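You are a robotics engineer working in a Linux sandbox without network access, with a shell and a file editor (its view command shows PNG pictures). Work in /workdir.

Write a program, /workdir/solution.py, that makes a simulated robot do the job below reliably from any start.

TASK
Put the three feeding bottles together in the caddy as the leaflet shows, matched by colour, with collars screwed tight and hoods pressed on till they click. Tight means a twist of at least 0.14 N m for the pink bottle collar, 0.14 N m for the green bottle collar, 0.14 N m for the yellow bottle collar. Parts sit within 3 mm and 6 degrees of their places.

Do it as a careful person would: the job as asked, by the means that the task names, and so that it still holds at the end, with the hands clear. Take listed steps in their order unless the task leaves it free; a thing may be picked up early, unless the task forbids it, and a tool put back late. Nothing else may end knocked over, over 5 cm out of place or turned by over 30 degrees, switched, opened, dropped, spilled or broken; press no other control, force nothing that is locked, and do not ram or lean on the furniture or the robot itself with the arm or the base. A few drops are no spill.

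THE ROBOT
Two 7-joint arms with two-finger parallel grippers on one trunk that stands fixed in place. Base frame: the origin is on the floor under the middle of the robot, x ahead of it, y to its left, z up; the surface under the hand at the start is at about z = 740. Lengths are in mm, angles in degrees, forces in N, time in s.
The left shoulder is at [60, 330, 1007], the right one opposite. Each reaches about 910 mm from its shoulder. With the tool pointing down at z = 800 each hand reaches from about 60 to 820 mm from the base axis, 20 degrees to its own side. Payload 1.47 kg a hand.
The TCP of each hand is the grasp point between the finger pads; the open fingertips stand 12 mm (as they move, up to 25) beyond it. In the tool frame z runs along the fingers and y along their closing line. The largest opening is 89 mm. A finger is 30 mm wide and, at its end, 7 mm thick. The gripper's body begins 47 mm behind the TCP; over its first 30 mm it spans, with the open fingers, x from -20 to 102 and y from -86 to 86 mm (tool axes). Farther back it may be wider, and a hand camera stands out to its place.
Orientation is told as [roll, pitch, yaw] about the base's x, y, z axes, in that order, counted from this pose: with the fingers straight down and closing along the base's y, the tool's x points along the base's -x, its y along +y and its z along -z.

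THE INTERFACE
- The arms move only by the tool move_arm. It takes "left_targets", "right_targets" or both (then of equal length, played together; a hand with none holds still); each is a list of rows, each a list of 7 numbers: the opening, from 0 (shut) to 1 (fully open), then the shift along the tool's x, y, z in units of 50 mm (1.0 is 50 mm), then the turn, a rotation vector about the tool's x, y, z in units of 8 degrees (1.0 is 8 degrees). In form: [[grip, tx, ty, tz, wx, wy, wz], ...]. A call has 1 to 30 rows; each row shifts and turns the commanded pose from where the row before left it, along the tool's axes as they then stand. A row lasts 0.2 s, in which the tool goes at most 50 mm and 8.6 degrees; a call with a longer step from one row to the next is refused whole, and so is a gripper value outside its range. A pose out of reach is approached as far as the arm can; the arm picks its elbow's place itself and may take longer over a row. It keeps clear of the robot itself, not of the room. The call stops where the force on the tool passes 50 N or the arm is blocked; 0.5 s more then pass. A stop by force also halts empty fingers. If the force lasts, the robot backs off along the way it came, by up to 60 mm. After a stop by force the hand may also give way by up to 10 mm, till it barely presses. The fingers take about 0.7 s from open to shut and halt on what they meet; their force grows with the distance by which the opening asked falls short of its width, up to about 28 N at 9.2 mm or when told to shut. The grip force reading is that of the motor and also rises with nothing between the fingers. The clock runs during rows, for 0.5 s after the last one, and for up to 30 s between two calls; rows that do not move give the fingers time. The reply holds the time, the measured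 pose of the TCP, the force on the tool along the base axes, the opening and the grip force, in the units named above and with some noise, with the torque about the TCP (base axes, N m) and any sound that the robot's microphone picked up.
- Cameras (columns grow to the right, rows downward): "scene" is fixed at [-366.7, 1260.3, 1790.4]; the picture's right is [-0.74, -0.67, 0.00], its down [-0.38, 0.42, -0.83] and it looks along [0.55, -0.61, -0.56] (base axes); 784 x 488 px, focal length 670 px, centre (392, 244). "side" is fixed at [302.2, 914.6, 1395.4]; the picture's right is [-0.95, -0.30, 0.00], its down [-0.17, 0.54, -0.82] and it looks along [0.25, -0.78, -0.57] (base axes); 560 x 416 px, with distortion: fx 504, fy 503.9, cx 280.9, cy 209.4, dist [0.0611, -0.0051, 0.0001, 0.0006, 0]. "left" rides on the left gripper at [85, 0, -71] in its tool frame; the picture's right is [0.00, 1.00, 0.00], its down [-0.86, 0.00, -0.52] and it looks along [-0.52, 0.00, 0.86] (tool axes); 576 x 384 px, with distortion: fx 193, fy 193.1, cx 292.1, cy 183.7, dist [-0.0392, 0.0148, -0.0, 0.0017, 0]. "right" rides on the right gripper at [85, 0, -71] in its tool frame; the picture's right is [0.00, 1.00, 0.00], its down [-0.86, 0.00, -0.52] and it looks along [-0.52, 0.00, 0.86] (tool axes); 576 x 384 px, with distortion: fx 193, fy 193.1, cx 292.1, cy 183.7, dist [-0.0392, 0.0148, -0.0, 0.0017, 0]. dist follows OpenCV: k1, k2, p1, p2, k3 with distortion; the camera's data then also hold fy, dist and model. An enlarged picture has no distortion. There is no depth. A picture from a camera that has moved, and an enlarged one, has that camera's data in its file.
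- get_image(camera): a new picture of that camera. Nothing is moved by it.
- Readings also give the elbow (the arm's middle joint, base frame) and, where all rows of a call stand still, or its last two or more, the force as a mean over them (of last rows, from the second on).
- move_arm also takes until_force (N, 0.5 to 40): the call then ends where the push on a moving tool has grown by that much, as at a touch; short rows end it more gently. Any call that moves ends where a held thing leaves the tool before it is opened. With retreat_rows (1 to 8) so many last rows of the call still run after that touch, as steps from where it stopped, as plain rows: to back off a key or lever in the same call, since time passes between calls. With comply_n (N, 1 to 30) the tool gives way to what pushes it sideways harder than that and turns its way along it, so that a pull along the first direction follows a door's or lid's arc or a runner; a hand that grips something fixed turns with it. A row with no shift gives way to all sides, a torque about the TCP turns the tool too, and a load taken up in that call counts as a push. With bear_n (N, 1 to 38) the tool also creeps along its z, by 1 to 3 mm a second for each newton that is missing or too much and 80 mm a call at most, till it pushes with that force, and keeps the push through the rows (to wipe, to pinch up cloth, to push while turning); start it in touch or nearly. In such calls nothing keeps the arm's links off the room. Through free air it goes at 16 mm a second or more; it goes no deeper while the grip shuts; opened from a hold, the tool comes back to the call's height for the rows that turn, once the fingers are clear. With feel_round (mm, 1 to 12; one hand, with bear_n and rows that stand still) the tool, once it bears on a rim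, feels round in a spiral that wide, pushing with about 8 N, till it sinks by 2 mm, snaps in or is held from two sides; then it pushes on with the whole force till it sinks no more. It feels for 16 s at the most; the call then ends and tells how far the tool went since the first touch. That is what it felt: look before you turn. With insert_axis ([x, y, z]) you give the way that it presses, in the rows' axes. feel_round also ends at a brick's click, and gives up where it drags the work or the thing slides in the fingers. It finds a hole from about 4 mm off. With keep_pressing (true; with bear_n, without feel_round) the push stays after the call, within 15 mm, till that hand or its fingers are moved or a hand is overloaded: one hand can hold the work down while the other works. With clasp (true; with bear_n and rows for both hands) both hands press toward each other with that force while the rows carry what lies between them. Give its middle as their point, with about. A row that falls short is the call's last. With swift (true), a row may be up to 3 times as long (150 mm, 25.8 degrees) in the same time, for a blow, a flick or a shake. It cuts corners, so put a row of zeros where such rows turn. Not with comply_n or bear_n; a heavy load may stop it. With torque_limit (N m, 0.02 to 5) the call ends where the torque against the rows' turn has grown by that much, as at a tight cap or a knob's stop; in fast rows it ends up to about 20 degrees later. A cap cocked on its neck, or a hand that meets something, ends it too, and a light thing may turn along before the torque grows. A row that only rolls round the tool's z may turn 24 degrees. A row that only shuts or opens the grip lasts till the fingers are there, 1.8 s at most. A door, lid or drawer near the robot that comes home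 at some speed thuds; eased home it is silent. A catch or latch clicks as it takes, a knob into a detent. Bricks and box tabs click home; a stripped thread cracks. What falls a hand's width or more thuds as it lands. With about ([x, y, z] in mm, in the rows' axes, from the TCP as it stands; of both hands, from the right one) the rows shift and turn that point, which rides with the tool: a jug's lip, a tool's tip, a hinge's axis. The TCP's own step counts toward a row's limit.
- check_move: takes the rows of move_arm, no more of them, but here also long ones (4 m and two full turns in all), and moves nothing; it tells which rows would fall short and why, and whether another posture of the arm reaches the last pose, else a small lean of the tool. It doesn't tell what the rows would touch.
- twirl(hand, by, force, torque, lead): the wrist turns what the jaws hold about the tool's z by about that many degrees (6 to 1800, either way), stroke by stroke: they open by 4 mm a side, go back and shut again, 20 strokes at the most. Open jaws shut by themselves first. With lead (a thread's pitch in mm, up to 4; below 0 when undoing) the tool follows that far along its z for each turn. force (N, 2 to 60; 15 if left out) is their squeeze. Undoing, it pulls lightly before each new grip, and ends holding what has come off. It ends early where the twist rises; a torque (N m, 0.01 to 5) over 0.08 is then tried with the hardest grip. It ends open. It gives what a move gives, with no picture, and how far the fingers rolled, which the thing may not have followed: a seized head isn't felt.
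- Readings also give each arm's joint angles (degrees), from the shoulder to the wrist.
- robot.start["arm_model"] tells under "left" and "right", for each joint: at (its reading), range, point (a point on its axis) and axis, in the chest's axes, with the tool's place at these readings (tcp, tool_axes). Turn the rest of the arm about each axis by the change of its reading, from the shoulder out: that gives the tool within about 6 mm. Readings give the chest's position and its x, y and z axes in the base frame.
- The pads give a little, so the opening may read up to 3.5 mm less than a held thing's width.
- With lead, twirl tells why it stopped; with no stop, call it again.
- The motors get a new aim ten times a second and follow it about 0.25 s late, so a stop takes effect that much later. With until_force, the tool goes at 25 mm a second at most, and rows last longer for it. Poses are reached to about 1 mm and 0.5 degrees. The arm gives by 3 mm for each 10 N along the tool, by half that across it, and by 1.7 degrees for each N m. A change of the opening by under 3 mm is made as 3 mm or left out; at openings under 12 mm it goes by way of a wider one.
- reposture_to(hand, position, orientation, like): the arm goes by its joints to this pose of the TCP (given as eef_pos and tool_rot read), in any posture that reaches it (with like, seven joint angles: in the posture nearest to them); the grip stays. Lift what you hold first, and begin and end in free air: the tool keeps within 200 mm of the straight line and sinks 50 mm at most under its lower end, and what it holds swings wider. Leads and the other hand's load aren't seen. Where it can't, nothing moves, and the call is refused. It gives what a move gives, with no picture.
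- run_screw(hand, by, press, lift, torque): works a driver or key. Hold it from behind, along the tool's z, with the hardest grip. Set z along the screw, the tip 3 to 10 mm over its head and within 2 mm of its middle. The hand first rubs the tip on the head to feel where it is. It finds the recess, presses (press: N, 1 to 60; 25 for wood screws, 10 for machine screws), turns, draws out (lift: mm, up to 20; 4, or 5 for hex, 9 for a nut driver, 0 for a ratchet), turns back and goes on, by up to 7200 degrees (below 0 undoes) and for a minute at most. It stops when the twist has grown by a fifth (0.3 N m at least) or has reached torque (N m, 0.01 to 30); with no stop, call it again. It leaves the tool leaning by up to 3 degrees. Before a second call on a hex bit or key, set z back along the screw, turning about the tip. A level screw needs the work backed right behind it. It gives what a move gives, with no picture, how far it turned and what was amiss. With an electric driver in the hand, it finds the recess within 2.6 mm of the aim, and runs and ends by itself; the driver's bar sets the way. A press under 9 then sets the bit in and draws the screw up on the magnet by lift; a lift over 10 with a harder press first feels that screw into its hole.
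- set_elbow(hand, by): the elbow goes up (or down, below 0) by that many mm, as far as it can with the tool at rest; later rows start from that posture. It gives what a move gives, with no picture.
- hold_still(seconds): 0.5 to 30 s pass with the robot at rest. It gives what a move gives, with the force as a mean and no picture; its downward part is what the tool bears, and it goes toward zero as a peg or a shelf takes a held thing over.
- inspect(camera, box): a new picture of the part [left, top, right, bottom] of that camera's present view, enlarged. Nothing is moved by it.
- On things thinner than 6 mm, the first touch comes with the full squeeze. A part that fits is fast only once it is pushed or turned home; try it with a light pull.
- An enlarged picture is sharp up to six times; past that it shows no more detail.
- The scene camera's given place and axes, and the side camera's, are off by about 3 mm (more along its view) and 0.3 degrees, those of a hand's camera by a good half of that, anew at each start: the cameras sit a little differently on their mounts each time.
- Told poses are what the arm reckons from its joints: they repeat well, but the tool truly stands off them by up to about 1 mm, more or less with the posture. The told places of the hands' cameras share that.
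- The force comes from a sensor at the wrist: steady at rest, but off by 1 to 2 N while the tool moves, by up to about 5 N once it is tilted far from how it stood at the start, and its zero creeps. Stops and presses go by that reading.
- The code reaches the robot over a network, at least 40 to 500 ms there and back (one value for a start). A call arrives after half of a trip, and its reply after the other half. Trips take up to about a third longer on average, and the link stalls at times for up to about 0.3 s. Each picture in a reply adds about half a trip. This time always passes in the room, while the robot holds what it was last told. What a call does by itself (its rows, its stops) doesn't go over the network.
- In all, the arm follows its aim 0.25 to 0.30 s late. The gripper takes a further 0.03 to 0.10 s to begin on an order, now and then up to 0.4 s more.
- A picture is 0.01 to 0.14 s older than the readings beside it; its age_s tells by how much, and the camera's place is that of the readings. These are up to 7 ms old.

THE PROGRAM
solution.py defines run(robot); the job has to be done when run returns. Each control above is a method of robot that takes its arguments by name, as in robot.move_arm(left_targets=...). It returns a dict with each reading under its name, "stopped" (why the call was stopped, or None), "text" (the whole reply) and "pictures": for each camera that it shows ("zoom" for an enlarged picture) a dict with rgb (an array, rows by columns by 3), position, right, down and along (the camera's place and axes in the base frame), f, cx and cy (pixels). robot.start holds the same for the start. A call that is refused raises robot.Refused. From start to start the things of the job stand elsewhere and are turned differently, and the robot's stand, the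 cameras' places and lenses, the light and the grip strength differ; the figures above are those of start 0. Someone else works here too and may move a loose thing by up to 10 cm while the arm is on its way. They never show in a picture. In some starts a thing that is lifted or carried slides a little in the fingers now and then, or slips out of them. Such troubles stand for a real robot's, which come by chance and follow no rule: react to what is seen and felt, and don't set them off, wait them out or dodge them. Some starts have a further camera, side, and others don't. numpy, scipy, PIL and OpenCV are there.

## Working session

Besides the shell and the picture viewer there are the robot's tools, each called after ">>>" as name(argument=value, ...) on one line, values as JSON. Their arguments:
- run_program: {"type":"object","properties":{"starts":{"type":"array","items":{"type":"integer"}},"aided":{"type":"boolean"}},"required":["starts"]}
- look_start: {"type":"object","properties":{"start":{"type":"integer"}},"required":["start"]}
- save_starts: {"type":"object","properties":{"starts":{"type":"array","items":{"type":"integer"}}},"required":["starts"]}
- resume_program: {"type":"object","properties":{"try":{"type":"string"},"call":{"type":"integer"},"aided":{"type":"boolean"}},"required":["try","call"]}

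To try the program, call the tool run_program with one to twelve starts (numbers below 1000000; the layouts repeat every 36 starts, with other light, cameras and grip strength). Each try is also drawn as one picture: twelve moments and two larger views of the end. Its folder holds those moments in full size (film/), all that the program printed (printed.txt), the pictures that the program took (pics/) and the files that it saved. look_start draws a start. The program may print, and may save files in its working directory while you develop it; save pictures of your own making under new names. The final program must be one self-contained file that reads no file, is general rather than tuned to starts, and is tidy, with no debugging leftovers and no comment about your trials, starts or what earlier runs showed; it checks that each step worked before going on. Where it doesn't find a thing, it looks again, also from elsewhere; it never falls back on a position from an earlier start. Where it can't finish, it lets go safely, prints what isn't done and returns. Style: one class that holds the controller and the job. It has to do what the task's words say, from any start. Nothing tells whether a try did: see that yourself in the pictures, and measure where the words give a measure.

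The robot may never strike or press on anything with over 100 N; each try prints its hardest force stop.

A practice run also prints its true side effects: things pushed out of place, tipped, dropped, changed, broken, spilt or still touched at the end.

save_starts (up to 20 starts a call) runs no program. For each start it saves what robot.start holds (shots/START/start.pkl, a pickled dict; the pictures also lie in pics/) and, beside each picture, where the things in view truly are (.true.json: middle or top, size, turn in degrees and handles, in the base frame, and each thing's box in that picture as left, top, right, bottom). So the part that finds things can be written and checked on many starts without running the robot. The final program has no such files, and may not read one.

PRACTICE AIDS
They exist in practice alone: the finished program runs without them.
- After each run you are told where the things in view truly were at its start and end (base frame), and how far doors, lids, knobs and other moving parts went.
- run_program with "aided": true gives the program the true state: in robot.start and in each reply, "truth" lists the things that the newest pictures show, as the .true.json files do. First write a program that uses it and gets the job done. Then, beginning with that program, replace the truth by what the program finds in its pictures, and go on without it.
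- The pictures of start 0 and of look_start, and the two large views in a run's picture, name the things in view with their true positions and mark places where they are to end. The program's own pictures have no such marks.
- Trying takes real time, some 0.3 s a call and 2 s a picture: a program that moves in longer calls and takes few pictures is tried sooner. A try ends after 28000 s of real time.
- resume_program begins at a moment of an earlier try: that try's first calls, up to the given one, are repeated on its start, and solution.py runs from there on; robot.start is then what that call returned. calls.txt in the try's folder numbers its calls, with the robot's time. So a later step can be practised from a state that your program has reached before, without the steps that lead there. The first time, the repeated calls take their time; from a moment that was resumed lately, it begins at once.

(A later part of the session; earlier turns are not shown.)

```bash
cd /workdir && cat dev/p3_job.py
```

```text
# ---------------------------------------------------------------- arms
# A pose is [x, y, z, lean towards x, lean towards y, heading]. The heading is that of the tool's x, where
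# the camera sits; it is never wrapped, so that the wrist is not wound past its stop.

SIDES = {"left": 1, "right": -1}
SHOULDERS = {hand: np.array([60.0, side * 330, 1007]) for hand, side in SIDES.items()}
PARKED = {hand: np.array([380.0, side * 500, 1070, 30, 0, 0]) for hand, side in SIDES.items()}
WIDE_OPEN = 89.0
CAMERA_PLACE = np.array([84.4, 0, -70.5])
CAMERA_AXES = np.array([[0, 1, 0], [-0.856, 0, -0.517], [-0.517, 0, 0.856]])
GIVE_DOWN, GIVE_SIDEWAYS = 0.77, 0.25  # mm by which the arm yields to a newton
TILTS = (0, 8, 15, 22, 30, 38, 46, 55, 64, 73, 82)
NO_WAY = 1000.0

# How far up a part the fingertips stay, its width there, and the openings that hold it and free it.
GRIPS = {
    "bottle": Record(low=65, width=54, shut=0, free=74),
    "tube": Record(low=55.5, width=18, shut=0, free=44),
    "teat": Record(low=5.5, width=26, shut=25, free=48),
    "collar": Record(low=2, width=50.6, shut=0, free=70),
    "hood": Record(low=9, width=47, shut=46, free=70),
}
SCREW_GRIP = Record(low=14, width=44.5, shut=0, free=62)
PRESS_GRIP = Record(low=50, width=0, shut=0, free=0)
# The height of each part's foot once it is set in, and how far above that it is lined up.
SEATS = {"bottle": TABLE + 6, "tube": TABLE + 77, "teat": TABLE + 129.5, "collar": TABLE + 121, "hood": TABLE + 129}
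LEAD_IN = {"bottle": 46, "tube": 16, "teat": 24, "collar": 20, "hood": 18}
# A part that comes to a stop less far above its seat than this has gone in.
CAUGHT = {"bottle": 20, "tube": 3, "teat": 12, "collar": 3.5, "hood": 3.5}
THREAD_PITCH, THREAD_TURN = 3.0, 720.0
TIGHT = 0.22  # N m, a margin over the 0.14 asked for


def axes_of(pose):
    lean = Rotation.from_rotvec([pose[4], -pose[3], 0], degrees=True)
    return (lean * Rotation.from_euler("z", pose[5], degrees=True)).as_matrix() * [1, -1, -1]


def pose_from(position, frame, near):
    """The pose of a tool frame, with the heading that lies nearest to the given one."""
    heading = bearing(frame_of(-frame[:, 2]).T @ frame[:, 0])
    lean = direction(90, bearing(frame[:, 2]))[:2] * tilt_of(-frame[:, 2])
    return np.array([*position, *lean, near + (heading - near + 180) % 360 - 180])


def shifted(pose, shift):
    return pose + np.append(shift, [0, 0, 0])


def fingertip(opening):
    """How far the fingertips stand beyond the TCP."""
    return np.sqrt(55 ** 2 - (opening / 2 - 9) ** 2) - 29.6


def grip_pose(hand, foot, axis, grip, roll, tilt):
    """The pose that takes a part from this side (roll), with the tool tilted against the part's axis."""
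    across = frame_of(axis) @ direction(90, roll)
    sin, cos = np.sin(np.radians(tilt)), np.cos(np.radians(tilt))
    x, z = across * cos + axis * sin, across * sin - axis * cos
    frame = np.column_stack([x, np.cross(z, x), z])
    aside = np.clip(tilt / 2, -7, 7)  # a tilted finger holds near its lower corner
    pad = foot + axis * (grip.low + (15 - abs(aside)) * abs(sin) + 8 * cos)
    position = pad - frame @ [-aside, 0, fingertip(grip.width) - 8]
    return pose_from(position, frame, bearing(foot - SHOULDERS[hand]))


@functools.lru_cache(None)
def hand_balls(width, free):
    """Balls (x, y, z, radius) that fill the hand as it shuts from one opening to the other."""
    balls, tip = [], fingertip(width)
    for side, x in itertools.product((-1, 1), (-11.5, -4, 4, 11.5)):
        balls += [(x, side * (o / 2 + 4.5), tip - z, 3.8) for o in (width, free) for z in (3.8, 11, 18)]
        balls += [(x * 0.7, side * (free / 2 + 8), tip - z, 7.5) for z in (28, 38, 48)]
    for side, x, k in itertools.product((-1, 1), (-8, 8), (0, 0.5, 1)):
        balls.append((x, side * ((1 - k) * (free / 2 + 14) + k * (52 + 0.36 * free)), (1 - k) * (tip - 58) - k * 54, 13))
    balls += [(x, y, z, 24) for x in (-15, 15) for y in (-34, 0, 34) for z in (-70, -100, -135)]
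    balls += [(x, y, -70, 26) for x in (50, 82) for y in (-10, 10)]
    balls += [(0, 0, z, 50) for z in (-175, -210, -245)]
    return np.array(balls, float)


def wrist_of(hand, pose):
    along = axes_of(pose)[:, 2]
    outward = unit((pose[:3] - SHOULDERS[hand]) * [1, 1, 0])
    outward = outward * max(-along[2], 0.05) + UP * (along @ outward)
    return pose[:3] - 247 * along - 76 * unit(outward - along * (outward @ along))


def stretch(hand, pose):
    """How far the wrist is from the shoulder; the arm spans 140 to 648."""
    return np.linalg.norm(wrist_of(hand, pose) - SHOULDERS[hand])


def arm_balls(hand, pose, grip):
    """Balls that fill hand, wrist and forearm in the base frame."""
    balls = hand_balls(grip.width, grip.free)
    wrist = wrist_of(hand, pose)
    forearm = wrist + np.outer((0, 60, 120, 180), unit(SHOULDERS[hand] + UP * 60 - wrist))
    return np.vstack([balls[:, :3] @ axes_of(pose).T + pose[:3], forearm]), np.append(balls[:, 3], [56] * 4)


def posts_of(thing):
    """Upright posts (x, y, radius, top) that cover a thing."""
    axis, posts = thing.turn[:, 2], []
    for z0, r0, z1, r1, _ in PROFILES[thing.kind]:
        for k in np.linspace(0, 1, 2 + int((z1 - z0) * np.hypot(*axis[:2]) / 10)):
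            centre, radius = thing.foot + axis * (z0 + k * (z1 - z0)), r0 + k * (r1 - r0)
            posts.append((*centre[:2], radius, centre[2] + radius * np.hypot(*axis[:2])))
    return posts


def clearance(centres, radii, posts, blocks):
    sideways = np.maximum(cdist(centres[:, :2], posts[:, :2]) - posts[:, 2], 0)
    gaps = np.hypot(sideways, np.maximum(centres[:, 2:] - posts[:, 3], 0)).min(1)
    for solid in blocks:
        gaps = np.minimum(gaps, (centres @ solid.planes[:, :3].T + solid.planes[:, 3]).max(1))
    return (gaps - radii).min()


def name_of(kind, colour):
    return f"the {colour} bottle" if kind == "bottle" else f"the {kind} of the {colour} bottle"


class BottleJob:
    """The controller and the job. A step that goes wrong raises RuntimeError and is then begun anew."""

    def __init__(self, robot):
        self.robot = robot
        self.reply = robot.start
        self.pose = {hand: self.measured(hand) for hand in SIDES}  # where each hand has been told to be
        self.opening = dict.fromkeys(SIDES, WIDE_OPEN)
        self.white, self.mount, self.lens = {}, {}, {}
        self.things, self.fixtures = [], []
        self.held = None
        self.clicks = 0
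        self.done = set()

    # ------------------------------------------------------------ moving

    def measured(self, hand):
        position = np.array(self.reply[hand + "_eef_pos"], float)
        frame = Rotation.from_euler("xyz", self.reply[hand + "_tool_rot"], degrees=True).as_matrix() * [-1, 1, -1]
        near = bearing(position - SHOULDERS[hand]) + SIDES[hand] * self.reply[hand + "_joint angles"][6]
        return pose_from(position, frame, near)

    def rows(self, hand, poses, step=45.0, turn=8.0):
        """Rows of move_arm that lead through the poses; a pose that is repeated is a short rest."""
        rows, here = [], self.pose[hand]
        for pose in poses:
            change = pose - here
            count = max(np.linalg.norm(change[:3]) / step, (np.hypot(*change[3:5]) + abs(change[5])) / turn)
            count = max(1, int(np.ceil(count - 1e-6)))
            for k in range(count):
                a, b = axes_of(here + change * k / count), axes_of(here + change * (k + 1) / count)
                rows.append([self.opening[hand] / WIDE_OPEN, *(a.T @ change[:3] / count / 50),
                             *(Rotation.from_matrix(a.T @ b).as_rotvec(degrees=True) / 8)])
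            here = pose
        return np.array(rows).tolist()

    def call(self, hand, rows, **guard):
        self.reply = self.robot.move_arm(**{hand + "_targets": rows}, **guard)
        self.clicks += any(line.startswith("heard") and ("snap" in line or "click" in line)
                           for line in self.reply["text"].splitlines())
        if "left the tool" in (self.reply["stopped"] or ""):
            note_lost(self)
            self.held, self.pose[hand] = None, self.measured(hand)
            raise RuntimeError("a part has slipped out of the fingers")
        if self.held and self.held.hand == hand:
            now = self.measured(hand)
            self.held.part.foot = now[:3] + axes_of(now) @ self.held.foot
            self.held.part.turn = axes_of(now) @ self.held.turn
        return self.reply["stopped"]

    def move(self, hand, *poses, **guard):
        """Moves through the poses. With a guard it tells whether that ended the move."""
        rows = self.rows(hand, poses, step=8.0 if "until_force" in guard else 45.0)
        turning = any(np.abs(pose[3:] - self.pose[hand][3:]).max() > 0.01 for pose in poses)
        stopped = None
        for k in range(0, len(rows), 30):
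            stopped = stopped or self.call(hand, rows[k:k + 30], **guard)
        self.pose[hand] = poses[-1].copy()
        now = self.measured(hand)
        if stopped or (not guard and np.linalg.norm(now[:3] - poses[-1][:3]) > 45):
            self.pose[hand][:6 if turning else 3] = now[:6 if turning else 3]
            if not guard:
                raise RuntimeError(f"the {hand} arm stopped short ({stopped})")
        return bool(stopped)

    def settle(self, hand):
        """In free air: takes the hand's measured place as the one that it has been told."""
        self.pose[hand][:3] = self.measured(hand)[:3]

    def nudge(self, hand, shift):
        goal = shifted(self.pose[hand], shift)
        self.move(hand, goal, goal)

    def lower(self, hand, by, force):
        """Goes down till something is touched, and tells whether it was."""
        return self.move(hand, shifted(self.pose[hand], -UP * by), until_force=force)

    def fingers(self, hand, opening):
        """Opens or shuts the fingers, and gives the opening that they come to."""
        self.opening[hand] = opening
        self.call(hand, self.rows(hand, [self.pose[hand]]))
        return self.reply[hand + "_opening"]

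    def ceiling(self):
        """The height above which a hand and its load pass over everything."""
        standing = [t for t in self.things if not (self.held and t is self.held.part)]
        return max([TABLE + 121] + [post[3] for t in standing for post in posts_of(t)]) + 28

    def above(self, hand, pose, load=0.0, ceiling=None):
        """The pose raised to the ceiling; load is how far a part hangs under the TCP."""
        centres, radii = arm_balls(hand, pose, PRESS_GRIP)
        hang = max(load, pose[2] - (centres[:-3, 2] - radii[:-3]).min())
        return shifted(pose, UP * max(0.0, (ceiling or self.ceiling()) + hang - pose[2]))

    def load_at(self, hand, pose):
        if not (self.held and self.held.hand == hand):
            return 0.0
        points = self.held.part.points.reshape(-1, 3) @ self.held.turn.T + self.held.foot
        return -(points @ axes_of(pose)[2]).min()

    def rise(self, hand):
        high = self.above(hand, self.pose[hand], self.load_at(hand, self.pose[hand]))
        if high[2] > self.pose[hand][2] + 2:
            self.move(hand, high)
        self.settle(hand)

    def travel(self, hand, pose):
        """Goes up, and over to above this pose, with the other arm out of the way."""
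        for other in SIDES:
            if other != hand and np.linalg.norm(self.pose[other] - PARKED[other]) > 15:
                self.park(other)
        self.rise(hand)
        goal = self.above(hand, pose, self.load_at(hand, pose))
        self.move(hand, goal, goal)
        self.check_arrival(hand)

    def check_arrival(self, hand):
        now = self.measured(hand)
        off = Rotation.from_matrix(axes_of(now).T @ axes_of(self.pose[hand])).magnitude()
        if np.linalg.norm(now[:3] - self.pose[hand][:3]) > 10 or np.degrees(off) > 2:
            self.pose[hand] = now
            raise RuntimeError(f"the {hand} arm does not get there")
        self.settle(hand)

    def park(self, hand):
        self.rise(hand)
        self.move(hand, PARKED[hand])
        self.settle(hand)

    # ------------------------------------------------------------ looking

    def picture(self, hand, box=(0, 0, 576, 384)):
        return self.robot.inspect(camera=hand, box=[int(v) for v in box])["pictures"]["zoom"]

    def foresee(self, hand, pose):
        """A blank view from where a hand's camera would be."""
        frame = axes_of(pose)
        right, down, along = CAMERA_AXES @ frame.T
        blank = dict(self.lens[hand], rgb=np.ones((384, 576, 3)), position=pose[:3] + frame @ CAMERA_PLACE,
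                     right=right, down=down, along=along)
        return new_view(blank, np.ones(3), np.zeros(3))

    def look(self, hand, *things):
        """A view from a hand's camera, enlarged round the things if any are given."""
        box = (0, 0, 576, 384)
        if things:
            view = self.foresee(hand, self.pose[hand])
            pixels = np.vstack([project(view, t.points.reshape(-1, 3) @ t.turn.T + t.foot) for t in things])
            low, high = pixels.min(0) - 16, pixels.max(0) + 16
            half = np.clip(((high - low) / [6, 4]).max(), 20, 96) * np.array([3, 2])
            centre = np.clip((low + high) / 2, half, [576, 384] - half)
            box = (*(centre - half), *(centre + half))
        return new_view(self.picture(hand, box), self.white[hand], self.mount[hand])

    def blocks(self):
        rings = [t.foot for t in self.things if t.kind == "ring"]
        caddy = [block(np.mean(rings, 0), bearing(rings[2] - rings[0]), box_corners(272, 82, CADDY_TOP))] if rings else []
        return self.fixtures + caddy

    def in_slot(self, kind, slot):
        return next((t for t in self.things if t.kind == kind and t.slot == slot), None)

    def showing(self):
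        """The things that are not covered by a part set on them."""
        covers = {"tube": "teat", "teat": "hood"}
        return [t for t in self.things if not (t.slot and self.in_slot(covers.get(t.kind), t.slot))]

    def refit(self, views, thing, ways=None):
        """The thing where the views put it, how well it suits them there, and how much of it shows."""
        others, blocks = [t for t in self.showing() if t is not thing], self.blocks()
        for margin in (14, 6):
            wins = windows(views, thing, margin, others, blocks)
            if likeness(wins, thing)[1] < 40:
                return thing, 0.0, 0.0
            thing = fit(wins, thing, ways_of(thing) if ways is None else ways, margin / 5)
        return (thing, *likeness(windows(views, thing, 8, others, blocks), thing))

    def survey(self):
        """Looks down on the table from eight places and finds whatever is not yet in the caddy."""
        pictures = {hand: [] for hand in SIDES}
        for hand in SIDES:
            self.opening[hand] = WIDE_OPEN
            self.park(hand)
        for hand, side in SIDES.items():
            for x, y in ((400, 430), (400, 130), (620, 130), (620, 430)):
< truncated lines 311-414 >
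...and, tilt][1])
                    for hand, tilt in holds), key=lambda option: option.cost)
        matchings = ([options[pair] for pair in zip(order, slots) if pair in options]
                     for order in itertools.permutations(range(len(COLOURS)), len(slots)))
        matching = min(matchings, key=lambda m: sum(min(pair[0].cost, NO_WAY) - 2 * NO_WAY for pair in m))
        for option in sorted(itertools.chain(*matching), key=lambda option: option.cost):
            if option.cost < NO_WAY / 3 and self.within_reach(option):
                return option
        raise RuntimeError(f"no {kind} is in sight and within reach")

    def pick_pose(self, plan):
        return grip_pose(plan.hand, plan.part.foot, plan.part.turn[:, 2], GRIPS[plan.part.kind], plan.pick_roll, plan.tilt)

    def place_pose(self, plan):
        kind = plan.part.kind
        return grip_pose(plan.hand, self.seat(kind, plan.slot), UP, GRIPS[kind], plan.place_roll, plan.tilt)

    def within_reach(self, plan):
        """Asks the robot whether the arm can follow the whole way."""
        hand, pick, place = plan.hand, self.pick_pose(plan), self.place_pose(plan)
        over_pick = self.above(hand, pick, pick[2] - plan.part.foot[2])
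        over_place = self.above(hand, place, place[2] - SEATS[plan.part.kind])
        rows = self.rows(hand, [over_pick, pick, over_pick, over_place, place], step=150, turn=45)
        verdict = self.robot.check_move(**{hand + "_targets": rows[:30]})["text"]
        note("check", hand, plan.tilt, plan.cost, verdict[:200])
        return "fall short" not in verdict

    # ------------------------------------------------------------ handling

    def vantage(self, hand, pose, target):
        """The pose above or near this one from which the camera sees most of a target."""
        pose = self.above(hand, pose, self.load_at(hand, pose))
        best = -1, pose
        for back in (0, -40, 60, 120, 170):
            there, others = shifted(pose, -direction(90, pose[5]) * back), self.showing()
            if self.held:
                load = altered(self.held.part, foot=there[:3] + axes_of(there) @ self.held.foot,
                               turn=axes_of(there) @ self.held.turn)
                others = [load if t is self.held.part else t for t in others]
            shown = likeness(windows([self.foresee(hand, there)], target, 6, others), target)[1]
            if shown > 1.25 * best[0] and best[0] < 350 * (1 + bool(self.held)) and 185 < stretch(hand, there) < 638:
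                best = shown, there
        return best[1]

    def confirm(self, view, thing, tag):
        """Measures the place of a thing anew, if enough of it shows; it has to be near where it was."""
        fitted, score, shown = self.refit([view], thing)
        note_fit(tag, fitted, score, shown)
        if likeness(windows([view], thing, 8, self.showing(), self.blocks()), thing)[1] < 150:
            return False
        if score < 0.4 or np.linalg.norm(middle(fitted) - middle(thing)) > 8:
            raise RuntimeError(f"a {thing.kind} is not where it was")
        thing.foot, thing.turn = fitted.foot, fitted.turn
        return True

    def check_load(self, view):
        """Follows a part that has slid in the fingers."""
        held, part = self.held, self.held.part
        if abs(self.reply[held.hand + "_opening"] - GRIPS[part.kind].width) > 4:
            self.held = None
            raise RuntimeError(f"the {part.kind} is no longer in the fingers")
        note_held(self, view)
        fitted, score, shown = self.refit([view], part, [[0, 0, 1, 0, 0, 0]])
        if shown > 200 and score > 0.5 and part.foot[2] - fitted.foot[2] > 2:
            held.foot += axes_of(self.pose[held.hand]).T @ (fitted.foot - part.foot)
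            part.foot = fitted.foot

    def pick(self, plan):
        hand, part, grip = plan.hand, plan.part, GRIPS[plan.part.kind]
        self.opening[hand] = grip.free
        self.travel(hand, self.vantage(hand, self.pick_pose(plan), part))
        self.review(hand, part)
        goal = self.pick_pose(plan)
        height = max(post[3] for post in posts_of(part)) + 35 - goal[2]
        self.move(hand, shifted(self.pose[hand], (goal - self.pose[hand])[:3] * [1, 1, 0]), shifted(goal, UP * height))
        if self.lower(hand, height, 6):
            raise RuntimeError(f"the fingers met something beside a {part.kind}")
        self.settle(hand)
        self.confirm(self.look(hand, part), part, "grasp")
        off = (self.pick_pose(plan) - self.pose[hand])[:3]
        if np.linalg.norm(off) > 1.2:
            self.nudge(hand, off)
        width = self.fingers(hand, grip.shut)
        note("width", width, self.reply[hand + "_grasp_force"], off)
        if abs(width - grip.width) > 4:
            raise RuntimeError(f"the fingers have not got the {part.kind}")
        now = self.measured(hand)
        frame = axes_of(now)
        self.held = Record(hand=hand, part=part, foot=frame.T @ (part.foot - now[:3]) * [1, 0, 1],
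                           turn=frame_of(unit(frame.T @ part.turn[:, 2] * [1, 0, 1])), origin=self.pose[hand].copy())
        self.rise(hand)

    def release(self):
        hand, grip = self.held.hand, GRIPS[self.held.part.kind]
        self.held = None
        self.fingers(hand, grip.free)
        self.rise(hand)

    def line_up(self, hand, goal):
        for _ in range(3):
            off = goal - self.held.part.foot
            if np.linalg.norm(off) > 0.5:
                self.nudge(hand, off)

    def feel_in(self, hand, seat):
        """Lowers the held part onto its seat; where it meets a rim, it is tried a little to each side."""
        part = self.held.part
        offsets = [np.zeros(3)] + [direction(90, a) * r for r, n in ((1.5, 6), (3.0, 9)) for a in np.arange(0, 360, 360 / n)]
        for offset in offsets:
            if offset.any():
                self.nudge(hand, UP * 2)
                self.nudge(hand, (seat + offset - part.foot) * [1, 1, 0])
            touched = self.lower(hand, part.foot[2] - seat[2] + 5, 4)
            note("touch", touched, part.foot - seat, self.reply[hand + "_force"])
            if not touched:
                break
            if part.foot[2] - seat[2] < CAUGHT[part.kind]:
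                return
        raise RuntimeError(f"the {part.kind} does not go in")

    def place(self, plan):
        hand, part, slot, kind = plan.hand, plan.part, plan.slot, plan.part.kind
        target = self.in_slot({"bottle": "ring", "teat": "tube", "hood": "collar"}.get(kind, "bottle"), slot)
        self.travel(hand, self.vantage(hand, self.place_pose(plan), target))
        view = self.look(hand, target, part)
        self.check_load(view)
        self.confirm(view, target, "target")
        seat = np.append(target.foot[:2], SEATS[kind])
        self.nudge(hand, (seat - part.foot) * [1, 1, 0])
        self.line_up(hand, seat + UP * LEAD_IN[kind])
        self.check_load(self.look(hand, part))
        self.feel_in(hand, seat)
        self.release()
        part.foot, part.turn, part.slot = seat, np.eye(3), slot
        if kind == "tube":
            part.points, part.coloured = part.points[2:], part.coloured[2:]
        fitted, score, shown = self.refit([self.look(hand, part)], part)
        note_fit("placed", fitted, score, shown)

    def work_pose(self, thing, grip, span=0):
        """The hand, tilt and range of rolls (high to low) with which to work on a thing in the caddy."""
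        around, options = self.surroundings(slot=thing.slot), []
        for hand, tilt in itertools.product(SIDES, TILTS[:7]):
            costs = self.roll_costs(hand, thing.foot, UP, grip, tilt, around, False)
            rolls = sorted(costs, reverse=True)
            best = min(rolls, key=costs.get)
            runs = (list(run) for _, run in itertools.groupby(rolls, lambda roll: costs[roll] < costs[best] + 14))
            run = next(run for run in runs if best in run) if span else [best]
            idle = np.linalg.norm(self.pose[hand] - PARKED[hand]) < 15
            options.append((costs[best] + 0.5 * max(0, span - (run[0] - run[-1])) + 3 * idle, hand, tilt, run[0], run[-1]))
        if min(options)[0] > NO_WAY / 3:
            raise RuntimeError(f"{name_of(thing.kind, thing.slot)} is out of reach")
        return min(options)[1:]

    def go_to_work(self, hand, thing, grip, roll, tilt):
        """Goes above a thing in the caddy and measures its place from there."""
        self.opening[hand] = max(grip.free, 62)
        self.travel(hand, grip_pose(hand, thing.foot, UP, grip, roll, tilt))
        self.confirm(self.look(hand, thing), thing, "work")

    def wrench(self, hand, zero, about):
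        """The force on the tool and the torque about the vertical through a point, less the reading in free air."""
        now = self.measured(hand)
        force, moment = np.array([self.reply[hand + "_force"], self.reply[hand + "_moment"]]) - zero @ axes_of(now).T
        return force, (moment + np.cross(now[:3] - about, force) / 1000)[2]

    def free_reading(self, hand):
        self.move(hand, *[self.pose[hand]] * 3)
        return np.array([self.reply[hand + "_force"], self.reply[hand + "_moment"]]) @ axes_of(self.measured(hand))

    def screw(self, slot):
        """Turns a collar down while pressing on it: the push keeps the bottle from turning along."""
        collar = self.in_slot("collar", slot)
        hand, tilt, first, last = self.work_pose(collar, SCREW_GRIP, span=120)
        note("screw", hand, tilt, first, last)
        self.go_to_work(hand, collar, SCREW_GRIP, (first + last) / 2, tilt)
        turned, push = 0.0, 13.0

        def at(roll, give=np.zeros(3)):
            return shifted(grip_pose(hand, collar.foot, UP, SCREW_GRIP, roll, tilt), give)

        self.move(hand, at((first + last) / 2, UP * 2))
        roll = (first + last) / 2
        while turned < THREAD_TURN + 720:
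            self.move(hand, *[at(r) for r in np.linspace(roll, first, 2 + int((first - roll) / 7.5))])
            self.settle(hand)
            self.move(hand, at(first))
            zero = self.free_reading(hand)
            width = self.fingers(hand, 0)
            note("stroke", width, turned)
            if abs(width - SCREW_GRIP.width) > 3:
                raise RuntimeError(f"the fingers have not got {name_of('collar', slot)}")
            roll, give, torque = first, np.zeros(3), 0.0
            force = np.zeros(3)
            while roll > last and torque < TIGHT:
                give += np.append(force[:2] * GIVE_SIDEWAYS, (force[2] - push) * GIVE_DOWN)
                way = [at(roll, give)]
                angle = 0 if abs(force[2] - push) > 5 else min(roll - last, 75 if push < 20 else 22.5)
                for _ in range(int(round(angle / 7.5))):
                    roll, turned = roll - 7.5, turned + 7.5
                    collar.foot[2] = SEATS["collar"] - THREAD_PITCH * min(turned, THREAD_TURN) / 360
                    way.append(at(roll, give))
                self.move(hand, *way, way[-1], way[-1])
                force, torque = self.wrench(hand, zero, collar.foot + UP * 17)
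                note("   turn", turned, force, torque, give, self.measured(hand)[2] - at(roll)[2])
                if angle and torque > 0.09:
                    push = 26.0 if push < 20 else min(push + 5, 36.0)
                torque *= bool(angle)
                if abs(give[2]) > 40:
                    raise RuntimeError(f"the fingers slide on {name_of('collar', slot)}")
            self.move(hand, at(roll))
            self.fingers(hand, SCREW_GRIP.free)
            if torque >= TIGHT:
                self.rise(hand)
                return
        raise RuntimeError(f"{name_of('collar', slot)} does not get tight")

    def press(self, slot):
        """Presses a hood with the shut fingertips till it clicks."""
        hood = self.in_slot("hood", slot)
        hand, tilt, roll, _ = self.work_pose(hood, PRESS_GRIP)
        self.go_to_work(hand, hood, PRESS_GRIP, roll, tilt)
        self.fingers(hand, 0)
        goal = grip_pose(hand, hood.foot, UP, PRESS_GRIP, roll, tilt)
        self.move(hand, shifted(goal, UP * 10))
        zero, clicks = self.free_reading(hand), self.clicks
        self.lower(hand, 20, 4)
        note("hood top", self.measured(hand)[:3] - goal[:3])
        force, rest = np.zeros(3), self.pose[hand].copy()
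        for _ in range(16):
            if self.clicks > clicks or force[2] > 41:
                break
            self.nudge(hand, np.append(force[:2] * GIVE_SIDEWAYS, -min(5.0, (44 - force[2]) * GIVE_DOWN)))
            force = self.wrench(hand, zero, hood.foot)[0]
            note("   press", force, self.measured(hand)[:3] - goal[:3], self.clicks - clicks)
        self.move(hand, rest)
        self.rise(hand)
        if self.clicks == clicks:
            raise RuntimeError(f"{name_of('hood', slot)} does not click")
        hood.foot[2] -= 1

    def recover(self):
        """After a setback: puts back what a hand still holds, and takes the hands up."""
        if self.held:
            hand, grip = self.held.hand, GRIPS[self.held.part.kind]
            if abs(self.reply[hand + "_opening"] - grip.width) < 4:
                self.travel(hand, self.held.origin)
                self.move(hand, shifted(self.held.origin, UP * 20))
                self.lower(hand, 19.5, 4)
            self.release()
        for hand in SIDES:
            if self.opening[hand] < 50:
                self.fingers(hand, 62)
            self.rise(hand)

    # ------------------------------------------------------------ the job

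    def do_step(self, kind):
        finish = {"collar": self.screw, "hood": self.press}.get(kind)
        while True:
            slots = [slot for slot in COLOURS if (kind, slot) not in self.done]
            if not slots:
                return
            slot = next((s for s in slots if self.in_slot(kind, s)), None)
            if not slot:
                plan = self.plan(kind, slots)
                note("PLAN", kind, plan.slot, plan.hand, plan.tilt, plan.cost, plan.part.foot, self.pick_pose(plan)[3:], self.place_pose(plan)[3:])
                self.pick(plan)
                self.place(plan)
                slot = plan.slot
            if finish:
                finish(slot)
            self.done.add((kind, slot))

    def run(self):
        for _ in range(12):
            try:
                self.recover()
                self.survey()
                for kind in STEPS:
                    self.do_step(kind)
                break
            except (RuntimeError, self.robot.Refused) as setback:
                print("Setback:", setback)
        self.recover()
        for hand in SIDES:
            self.park(hand)
        left = [name_of(kind, slot) for kind in STEPS for slot in COLOURS if (kind, slot) not in self.done]
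        print("Not done: " + ", ".join(left) if left else "All three bottles are put together.")


def run(robot):
    BottleJob(robot).run()
```

```bash
cd /workdir && cat dev/debug.py dev/build.py dev/lg.py dev/exp.py dev/looks.py; cat /tmp/v.py; cat dev/common.py
```

```text
# ======== development logging
import pickle, time, traceback
np.set_printoptions(suppress=True, precision=2)
LOG = Record(truth=[], calls=0, job=None, lines=[], pics=[], last=None, moves=[], rests=[], surveys=[], recent=[])


def note(*a):
    def f(x):
        if isinstance(x, np.ndarray): return str(np.round(x, 1).tolist())
        return f"{x:.2f}" if isinstance(x, (float, np.floating)) else str(x)
    LOG.lines.append(f"#{LOG.calls} " + " ".join(f(x) for x in a))


def true_of(t):
    H = {"bottle": 121, "tube": 66.5, "teat": 42, "collar": 20, "hood": 50}
    if t.kind == "ring":
        c = [np.array(u["centre"]) + (COLOURS.index(t.colour) - 1) * 95 * direction(90, u["yaw"]) + UP * 15 for u in LOG.truth if "caddy" in u["name"]]
        return (t.foot - c[0], 0) if c else (None, None)
    name = {"tube": "vent tube", "teat": "teat", "bottle": t.colour + " feeding bottle"}.get(t.kind, f"{t.colour} bottle {t.kind}")
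    mid = t.foot + t.turn[:, 2] * H[t.kind] / 2
    c = [(mid - u["centre"], u["tilt"]) for u in LOG.truth if u["name"] == name]
    return min(c, key=lambda e: np.linalg.norm(e[0])) if c else (None, None)


def note_fit(tag, t, score, shown, show=True):
    if show:
        e, tilt = true_of(t)
        note(" ", tag, t.kind, t.colour, t.foot, score, int(shown), *(("ERR", e, tilt) if e is not None else ()))
        snapshot(tag, t)


def snapshot(tag, t):
    j = LOG.job
    LOG.pics.append(dict(tag=tag, call=LOG.calls, pic=LOG.last, thing=altered(t), things=[altered(u) for u in j.showing()], blocks=j.blocks(),
                         white=dict(j.white), mount=dict(j.mount), truth=LOG.truth, pose={h: j.measured(h) for h in SIDES}))


def note_held(j, view):
    part = j.held.part
    fitted, score, shown = j.refit([view], part, [[0, 0, 1, 0, 0, 0]])
    e, tilt = true_of(part)
    note("  held", part.kind, "dz", fitted.foot[2] - part.foot[2], score, int(shown), "o", j.reply[j.held.hand + "_opening"], *(("ERR", e, tilt) if e is not None else ()))
    snapshot("held", part)


def note_rest(results, free_score, free):
    t = results[0][1]
    LOG.rests.append((t.kind, t.colour, [(round(float(a), 2), int(tilt_of(b.turn[:, 2]))) for a, b in results], round(float(free_score), 2), int(tilt_of(free.turn[:, 2])), np.round(middle(free) - middle(t)).tolist()))


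def note_lost(j):
    if j.held:
        now = j.measured(j.held.hand)
        note("LOST", j.held.part.kind, "foot", now[:3] + axes_of(now) @ j.held.foot, "from", j.held.origin[:3], "t", j.reply["time"])


def note_survey(j, wanted):
    loose = [t for t in j.things if not t.slot]
    note("SURVEY", "t", j.reply["time"], len(loose), "of", len(wanted), [(t.kind, t.colour, round(t.score, 2), np.round(t.foot).tolist(), int(tilt_of(t.turn[:, 2]))) for t in loose if t.score < 0.65 or t.turn[2, 2] < 0.9 or t.foot[2] > 741])


class Spy:
    def __init__(s, r): s.r = r; s.Refused = r.Refused; s.start = r.start
    def __getattr__(s, n):
        def f(**k):
            LOG.calls += 1
            r = getattr(s.r, n)(**k)
            if n == "inspect":
                LOG.truth = r.get("truth") or []
                p = r["pictures"]["zoom"]
                LOG.last = dict({k: v for k, v in p.items() if k != "rgb"}, hand=k["camera"], png=cv2.imencode(".png", p["rgb"])[1])
            extra = [l for l in r["text"].split("\n") if not l.startswith(("time", "left_", "right_", "chest", "left joints allow", "right joints allow")) and l.strip()] if n == "move_arm" else []
            if extra and not (len(extra) == 1 and "until_force" in k and "as much as was asked" in extra[0]): note("   >>", str(extra)[:160])
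            if n == "move_arm": LOG.moves.append((LOG.calls, k, {a: b for a, b in r.items() if a not in ("pictures", "text", "truth")}))
            return r
        return f


def run(robot):
    global print
    real = print
    print = lambda *a: (note("PRINT", *a), real(*a))
    t0 = time.process_time()
    try:
        LOG.job = BottleJob(Spy(robot))
        LOG.job.run()
    except Exception:
        note(traceback.format_exc()); real(traceback.format_exc()[-600:])
    note("cpu", time.process_time() - t0)
    open("log.txt", "w").write("\n".join(LOG.lines) + "\n")
    pickle.dump(LOG.pics, open("looks.pkl", "wb"))
    pickle.dump(LOG.moves, open("moves.pkl", "wb"))
import sys,re
s=''.join(open(f'/workdir/dev/{p}.py').read() for p in ('p1_model','p2_vision','p3_job'))
if 'final' in sys.argv:
    s=''.join(l for l in s.splitlines(True) if not re.match(r'\s*note(_\w+)?\(',l))
else: s+=open('/workdir/dev/debug.py').read()
open('/workdir/solution.py','w').write(s); compile(s,'solution.py','exec'); print(len(s.splitlines()),'lines')
# lg.py RUN [from [to]] : compact log
import sys,re
L=open(f'/workdir/runs/{sys.argv[1]}/log.txt').read().splitlines()
a=int(sys.argv[2]) if len(sys.argv)>2 else 0; b=int(sys.argv[3]) if len(sys.argv)>3 else 10**9
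for l in L:
    m=re.match(r'#(\d+)',l)
    if not m or a<=int(m[1])<=b: print(re.sub(r', ',',',l)[:480])
import sys
s=''.join(open(f'/workdir/dev/{p}.py').read() for p in ('p1_model','p2_vision','p3_job','debug'))
s=s.replace("LOG.job.run()","experiment(LOG.job)")+'''

def from_truth(j, truth):
    """things from the truth"""
    H = {"bottle": 121, "tube": 66.5, "teat": 42, "collar": 20, "hood": 50}
    c = [u for u in truth if "caddy" in u["name"]][0]
    j.things = [altered(new_thing("ring", k, np.array(c["centre"]) + (i - 1) * 95 * direction(90, c["yaw"])), slot=k) for i, k in enumerate(COLOURS)]
    for u in truth:
        kind = next((k for k in ("tube", "teat", "collar", "hood") if k in u["name"]), "bottle" if "feeding" in u["name"] else None)
        if not kind: continue
        t = new_thing(kind, PART_COLOURS.get(kind, u["name"].split()[0]), u["centre"]); t.score = 1
        t.foot[2] = u["centre"][2] - H[kind] / 2
        for r in j.things[:3]:
            if np.linalg.norm((r.foot - t.foot)[:2]) < 6 and t.foot[2] > 743: t.slot = r.slot
        if t.slot and kind == "tube": t.points, t.coloured = t.points[2:], t.coloured[2:]
        j.things.append(t)


def tell(j, *names, cam="scene"):
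    r = j.robot.inspect(camera=cam, box=[0, 0, 500, 380])
    for u in r["truth"]:
        if any(n in u["name"] for n in names): note("     TRUE", u["name"], u["centre"], u["yaw"], u["tilt"])
    return r["truth"]

'''+open(f'/workdir/dev/{sys.argv[1]}.py').read()
open('/workdir/solution.py','w').write(s); compile(s,'solution.py','exec')
# looks.py RUN call... : montage of looks with the modelled outline
import sys,pickle,numpy as np,cv2
sys.path.insert(0,'/workdir'); sys.path.insert(0,'/workdir/dev')
import solution as S
from common import *
def load_looks(run): return pickle.load(open(f'/workdir/runs/{run}/looks.pkl','rb'))
def view_of(L):
    p=dict(L['pic']); p['rgb']=cv2.imdecode(p['png'],1); h=p['hand']
    return p['rgb'],S.new_view(p,L['white'][h],L['mount'][h])
def outline(im,v,t,col=(255,255,255)):
    m=S.paint(np.zeros(im.shape[:2],np.uint8),v,t,0)
    c,_=cv2.findContours(m,cv2.RETR_LIST,cv2.CHAIN_APPROX_NONE); o=im.copy(); cv2.drawContours(o,c,-1,col,1)
    return cv2.addWeighted(im,.4,o,.6,0)
if __name__=='__main__':
    ims=[];run=None
    for a in sys.argv[1:]:
        if not a.isdigit(): run=a; LL=load_looks(a); continue
        Ls=[l for l in LL if l['call']==int(a)]
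        im,v=view_of(Ls[0])
        for L in Ls: im=outline(im,v,L['thing'])
        cv2.putText(im,f"{run} #{a} {Ls[0]['tag']}",(3,14),0,.45,(255,255,0)); ims.append(im)
    n=2 if len(ims)<=4 else 3
    M=vcat([hcat(ims[k:k+n]) for k in range(0,len(ims),n)])
    if n==3: M=cv2.resize(M,None,fx=.75,fy=.75,interpolation=cv2.INTER_AREA)
    save('/workdir/tmp/m.png',M)
import sys,time; sys.path.insert(0,'/workdir/dev')
from common import *
exec(open('/workdir/dev/p1_model.py').read()+open('/workdir/dev/p2_vision.py').read())
np.set_printoptions(suppress=True,precision=1)
WANT=[(k,c) for k in ('bottle','collar','hood') for c in COLOURS]+[('tube','blue'),('teat','yellow')]*3
def note(*a): print(*[np.round(x,2) if not isinstance(x,str) else x for x in a],end='; ')
def tkey(t):
    n=t['name']
    return ('tube','blue') if 'tube' in n else ('teat','yellow') if n=='teat' else (n.split()[-1],n.split()[0])
def trues(s):
    out=[]
    for t in truth(s%36):
        if 'caddy' in t['name']:
            for i,c in enumerate(COLOURS): out.append((('ring',c),np.array(t['centre'])+(i-1)*95*direction(90,t['yaw']),0))
        elif 'leaf' not in t['name']: out.append((tkey(t),np.array(t['centre']),t['tilt']))
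    return out
def centre(t): return t.foot+t.turn[:,2]*PROFILES[t.kind][-1 if t.kind!='collar' else 1][2]/2
def getviews(s,tag='wide',mount=None):
    S,T=pickle.load(open(f'/workdir/runs/014_start{s}/survey.pkl','rb'))
    white={h:table_colour([c for hh,tg,c,*_ in S if hh==h and tg=='wide']) for h in ('left','right')}
    V=[]
    for h,tg,c,p,r,j in S:
        if tg==tag:
            v=new_view(c,white[h],np.zeros(3) if mount is None else mount[h]); v.hand=h; v.rgb=c['rgb']; v.tcp=p; v.rot=r; V.append(v)
    return V,white
from base import rot
def mounts(s): return {v.hand:mount_offset(v,np.array(v.tcp),rot(*v.rot))[0] for v in getviews(s,'finger')[0]}
STARTS=[39,58,31,41,70,47,27,55,35,18]
if __name__=='__main__':
  for s in map(int,sys.argv[1:]):
    V,white=getviews(s,mount=mounts(s)); t0=time.time()
    B=find_fixtures(V); RG=find_rings(V); t1=time.time()
    F=search(V,WANT,RG,B)+[altered(r,score=likeness(windows(V,r,8),r)[0]) for r in RG]; print(s,len(F),'time',round(t1-t0,1),round(time.time()-t1,1))
    TT=trues(s); K={}
    for t in F:
        e=min(((centre(t)-p)[:2] for k,p,_ in TT if k==(t.kind,t.colour)),key=np.linalg.norm)
        K.setdefault(t.kind,[]).append((t.score,np.linalg.norm(e)))
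    print('   ',*[f'{k} {min(a for a,b in v):.2f} {max(b for a,b in v):.1f} |' for k,v in sorted(K.items())])
import pickle, json, glob, numpy as np, cv2
def load(s): return pickle.load(open(f'/workdir/shots/{s}/start.pkl','rb'))
def truth(s):
    out=[]
    for f in glob.glob(f'/workdir/shots/{s}/pics/*.true.json'):
        for t in json.load(open(f))['things']:
            if not any(o['name']==t['name'] and o['centre']==t['centre'] for o in out): out.append(t)
    return out
def save(p,im): cv2.imwrite(p,cv2.cvtColor(im,cv2.COLOR_RGB2BGR))
def pic(path):
    c=json.load(open(path.replace('.png','.json')))
    c={k:(np.array(v) if isinstance(v,list) else v) for k,v in c.items()}
    c['rgb']=cv2.cvtColor(cv2.imread(path),cv2.COLOR_BGR2RGB); return c
def proj(c,P):
    d=np.asarray(P,float)-c['position']; z=d@c['along']
    x=(d@c['right'])/z; y=(d@c['down'])/z
    if 'dist' in c:
        k1,k2,p1,p2,k3=c['dist']; r2=x*x+y*y; g=1+k1*r2+k2*r2*r2+k3*r2**3
        x,y=x*g+2*p1*x*y+p2*(r2+2*x*x),y*g+p1*(r2+2*y*y)+2*p2*x*y
    return np.stack([c['cx']+c['f']*x,c['cy']+c.get('fy',c['f'])*y],-1)
def rectify(c,O,U,V,ur,vr,s=6,grid=10):
    u=np.arange(ur[0],ur[1],1/s); v=np.arange(vr[1],vr[0],-1/s)
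    P=np.asarray(O,float)+u[None,:,None]*np.asarray(U)+v[:,None,None]*np.asarray(V)
    m=(proj(c,P)-.5).astype(np.float32)
    im=cv2.remap(c['rgb'],m[...,0],m[...,1],cv2.INTER_CUBIC); o=im.copy()
    for a in range(int(np.ceil(ur[0]/grid))*grid,ur[1],grid):
        x=int(round((a-ur[0])*s)); cv2.line(o,(x,0),(x,9999),(255,255,255),1); cv2.putText(im,str(a),(x+1,10),0,.35,(255,255,0))
    for a in range(int(np.ceil(vr[0]/grid))*grid,vr[1],grid):
        y=int(round((vr[1]-a)*s)); cv2.line(o,(0,y),(9999,y),(255,255,255),1); cv2.putText(im,str(a),(0,y-1),0,.35,(255,255,0))
    return cv2.addWeighted(im,.75,o,.25,0)
def side(c,xy,ur,vr,s=6):
    d=np.array([xy[0],xy[1],0])-c['position']; d[2]=0; d/=np.linalg.norm(d)
    return rectify(c,[xy[0],xy[1],740],[d[1],-d[0],0],[0,0,1],ur,vr,s)
def hcat(ims):
    H=max(i.shape[0] for i in ims); return np.hstack([np.pad(i,((0,H-i.shape[0]),(0,0),(0,0))) for i in ims])
def vcat(ims):
    W=max(i.shape[1] for i in ims); return np.vstack([np.pad(i,((0,0),(0,W-i.shape[1]),(0,0))) for i in ims])
```

```bash
cd /workdir && sed -n 305,418p dev/p3_job.py
```

```text
        pictures = {hand: [] for hand in SIDES}
        for hand in SIDES:
            self.opening[hand] = WIDE_OPEN
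            self.park(hand)
        for hand, side in SIDES.items():
            for x, y in ((400, 430), (400, 130), (620, 130), (620, 430)):
                self.move(hand, np.array([x, side * y, 1070, 33, 0, 0], float))
                pictures[hand].append(self.picture(hand))
            if hand not in self.mount:
                self.calibrate(hand, pictures[hand])
            self.park(hand)
        views = [new_view(p, self.white[hand], self.mount[hand]) for hand in SIDES for p in pictures[hand]]
        self.fixtures = self.fixtures or find_fixtures(views)
        self.things = [t for t in self.things if t.slot]
        if not self.things:
            self.things = [altered(ring, slot=ring.colour) for ring in find_rings(views)]
        wanted = [(kind, PART_COLOURS.get(kind, slot)) for kind in STEPS for slot in COLOURS if not self.in_slot(kind, slot)]
        self.things += search(views, wanted, self.things, self.blocks())
        for thing in self.things:
            if thing.kind == "tube" and not thing.slot and thing.turn[2, 2] > 0.9:
                self.find_height(views, thing)
        note_survey(self, wanted)

    def calibrate(self, hand, pictures):
        self.white[hand] = table_colour(pictures)
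        self.lens[hand] = {key: pictures[0][key] for key in ("f", "cx", "cy")}
        view = new_view(self.picture(hand, (166, 150, 418, 318)), self.white[hand], np.zeros(3))
        now = self.measured(hand)
        self.mount[hand], score = mount_offset(view, now[:3], axes_of(now))
        note("mount", hand, self.mount[hand], score)

    def find_height(self, views, tube):
        """A tube close to the rack may hang on its edge, a little off the table."""
        top = np.append(tube.foot + UP * 45, 1)
        if any((solid.planes @ top).max() < 22 for solid in self.fixtures):
            foot = self.refit(views, tube, np.eye(6)[:3])[0].foot
            tube.foot = np.append(foot[:2], np.clip(foot[2], TABLE, TABLE + 8))

    def review(self, hand, part):
        """Checks from above a part that it and its neighbours still stand where they were."""
        view = self.look(hand)
        for thing in self.things:
            if not thing.slot and np.linalg.norm((thing.foot - part.foot)[:2]) < 230:
                fitted, score, shown = self.refit([view], thing)
                note_fit("review", fitted, score, shown, thing is part or score < 0.5)
                if thing is part and score > 0.45:
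                    part.foot, part.turn = fitted.foot, fitted.turn
                elif score < 0.25 and shown > 400 or thing is part and shown > 250:
                    raise RuntimeError(f"a {thing.kind} is no longer where it was")

    # ------------------------------------------------------------ planning

    def surroundings(self, part=None, slot=None):
        """What a hand has to keep clear of while it works on this part or in this slot."""
        others = [t for t in self.things if t is not part and t.kind != "ring" and not (slot and t.slot == slot)]
        posts = [post for t in others for post in posts_of(t)] or [(0, 0, 0, 0)]
        return Record(posts=np.array(posts), blocks=self.blocks(), ceiling=self.ceiling())

    def pose_cost(self, hand, pose, grip, load, around):
        """How awkward a pose is: leaning, twisted, far, near or cramped."""
        outward = bearing(pose[:3] - SHOULDERS[hand])
        twist, lean = abs(pose[5] - outward), np.hypot(*pose[3:5])
        if twist > 155 or lean > 85 or stretch(hand, pose) > 636:
            return NO_WAY
        spans = stretch(hand, pose), stretch(hand, self.above(hand, pose, load, around.ceiling))
        centres, radii = arm_balls(hand, pose, grip)
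        if max(spans) > 638 or min(spans) < 185 or (centres[:, 2] - radii * np.where(radii > 8, 1.3, 1)).min() < TABLE + 0.5:
            return NO_WAY
        gap = clearance(centres, radii, around.posts, around.blocks)
        askew = abs((bearing(pose[3:5]) - outward + 180) % 360 - 180)
        return (0.25 * lean + 0.003 * lean * askew + 0.03 * twist + 0.3 * max(0, twist - 120)
                + 0.15 * max(0, max(spans) - 600) + 0.1 * max(0, 280 - min(spans))
                + 0.5 * max(0, 14 - max(gap, 0)) ** 2 + NO_WAY / 3 * (gap < 1))

    def roll_costs(self, hand, foot, axis, grip, tilt, around, carrying=True):
        """The cost of each side from which a hand can come to a part."""
        first = bearing(foot - SHOULDERS[hand]) if axis[2] > 0.9 else bearing(axis)
        costs = {}
        for roll in first + np.arange(-180, 180, 15):
            pose = grip_pose(hand, foot, axis, grip, roll, tilt)
            costs[roll] = self.pose_cost(hand, pose, grip, carrying * (pose[2] - foot[2]), around)
        return costs

    def best_roll(self, *arguments):
        return min((cost, roll) for roll, cost in self.roll_costs(*arguments).items())

    def seat(self, kind, slot):
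        under = self.in_slot("bottle", slot) or self.in_slot("ring", slot)
        return np.append(under.foot[:2], SEATS[kind])

    def plan(self, kind, slots):
        """Which part goes next into which slot, by which hand, and how it is held."""
        grip = GRIPS[kind]
        parts = [t for t in self.things if t.kind == kind and not t.slot]
        lying = any(t.turn[2, 2] < 0.9 for t in parts)
        holds = list(itertools.product(SIDES, TILTS + (tuple(-t for t in TILTS[1:]) if lying else ())))
        picks, places, options = {}, {}, {}
        for k, part in enumerate(parts):
            around = self.surroundings(part)
            for hand, tilt in holds:
                picks[k, hand, tilt] = self.best_roll(hand, part.foot, part.turn[:, 2], grip, tilt, around)
        for slot in slots:
            around = self.surroundings(slot=slot)
            for hand, tilt in holds:
                places[slot, hand, tilt] = self.best_roll(hand, self.seat(kind, slot), UP, grip, tilt, around)
        for (k, part), slot in itertools.product(enumerate(parts), slots):
            if part.colour == PART_COLOURS.get(kind, slot):
                options[k, slot] = sorted((
                    Record(cost=picks[k, hand, tilt][0] + places[slot, hand, tilt][0], part=part, slot=slot, hand=hand,
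                           tilt=tilt, pick_roll=picks[k, hand, tilt][1], place_roll=places[slot, hand, tilt][1])
                    for hand, tilt in holds), key=lambda option: option.cost)
        matchings = ([options[pair] for pair in zip(order, slots) if pair in options]
                     for order in itertools.permutations(range(len(COLOURS)), len(slots)))
        matching = min(matchings, key=lambda m: sum(min(pair[0].cost, NO_WAY) - 2 * NO_WAY for pair in m))
```

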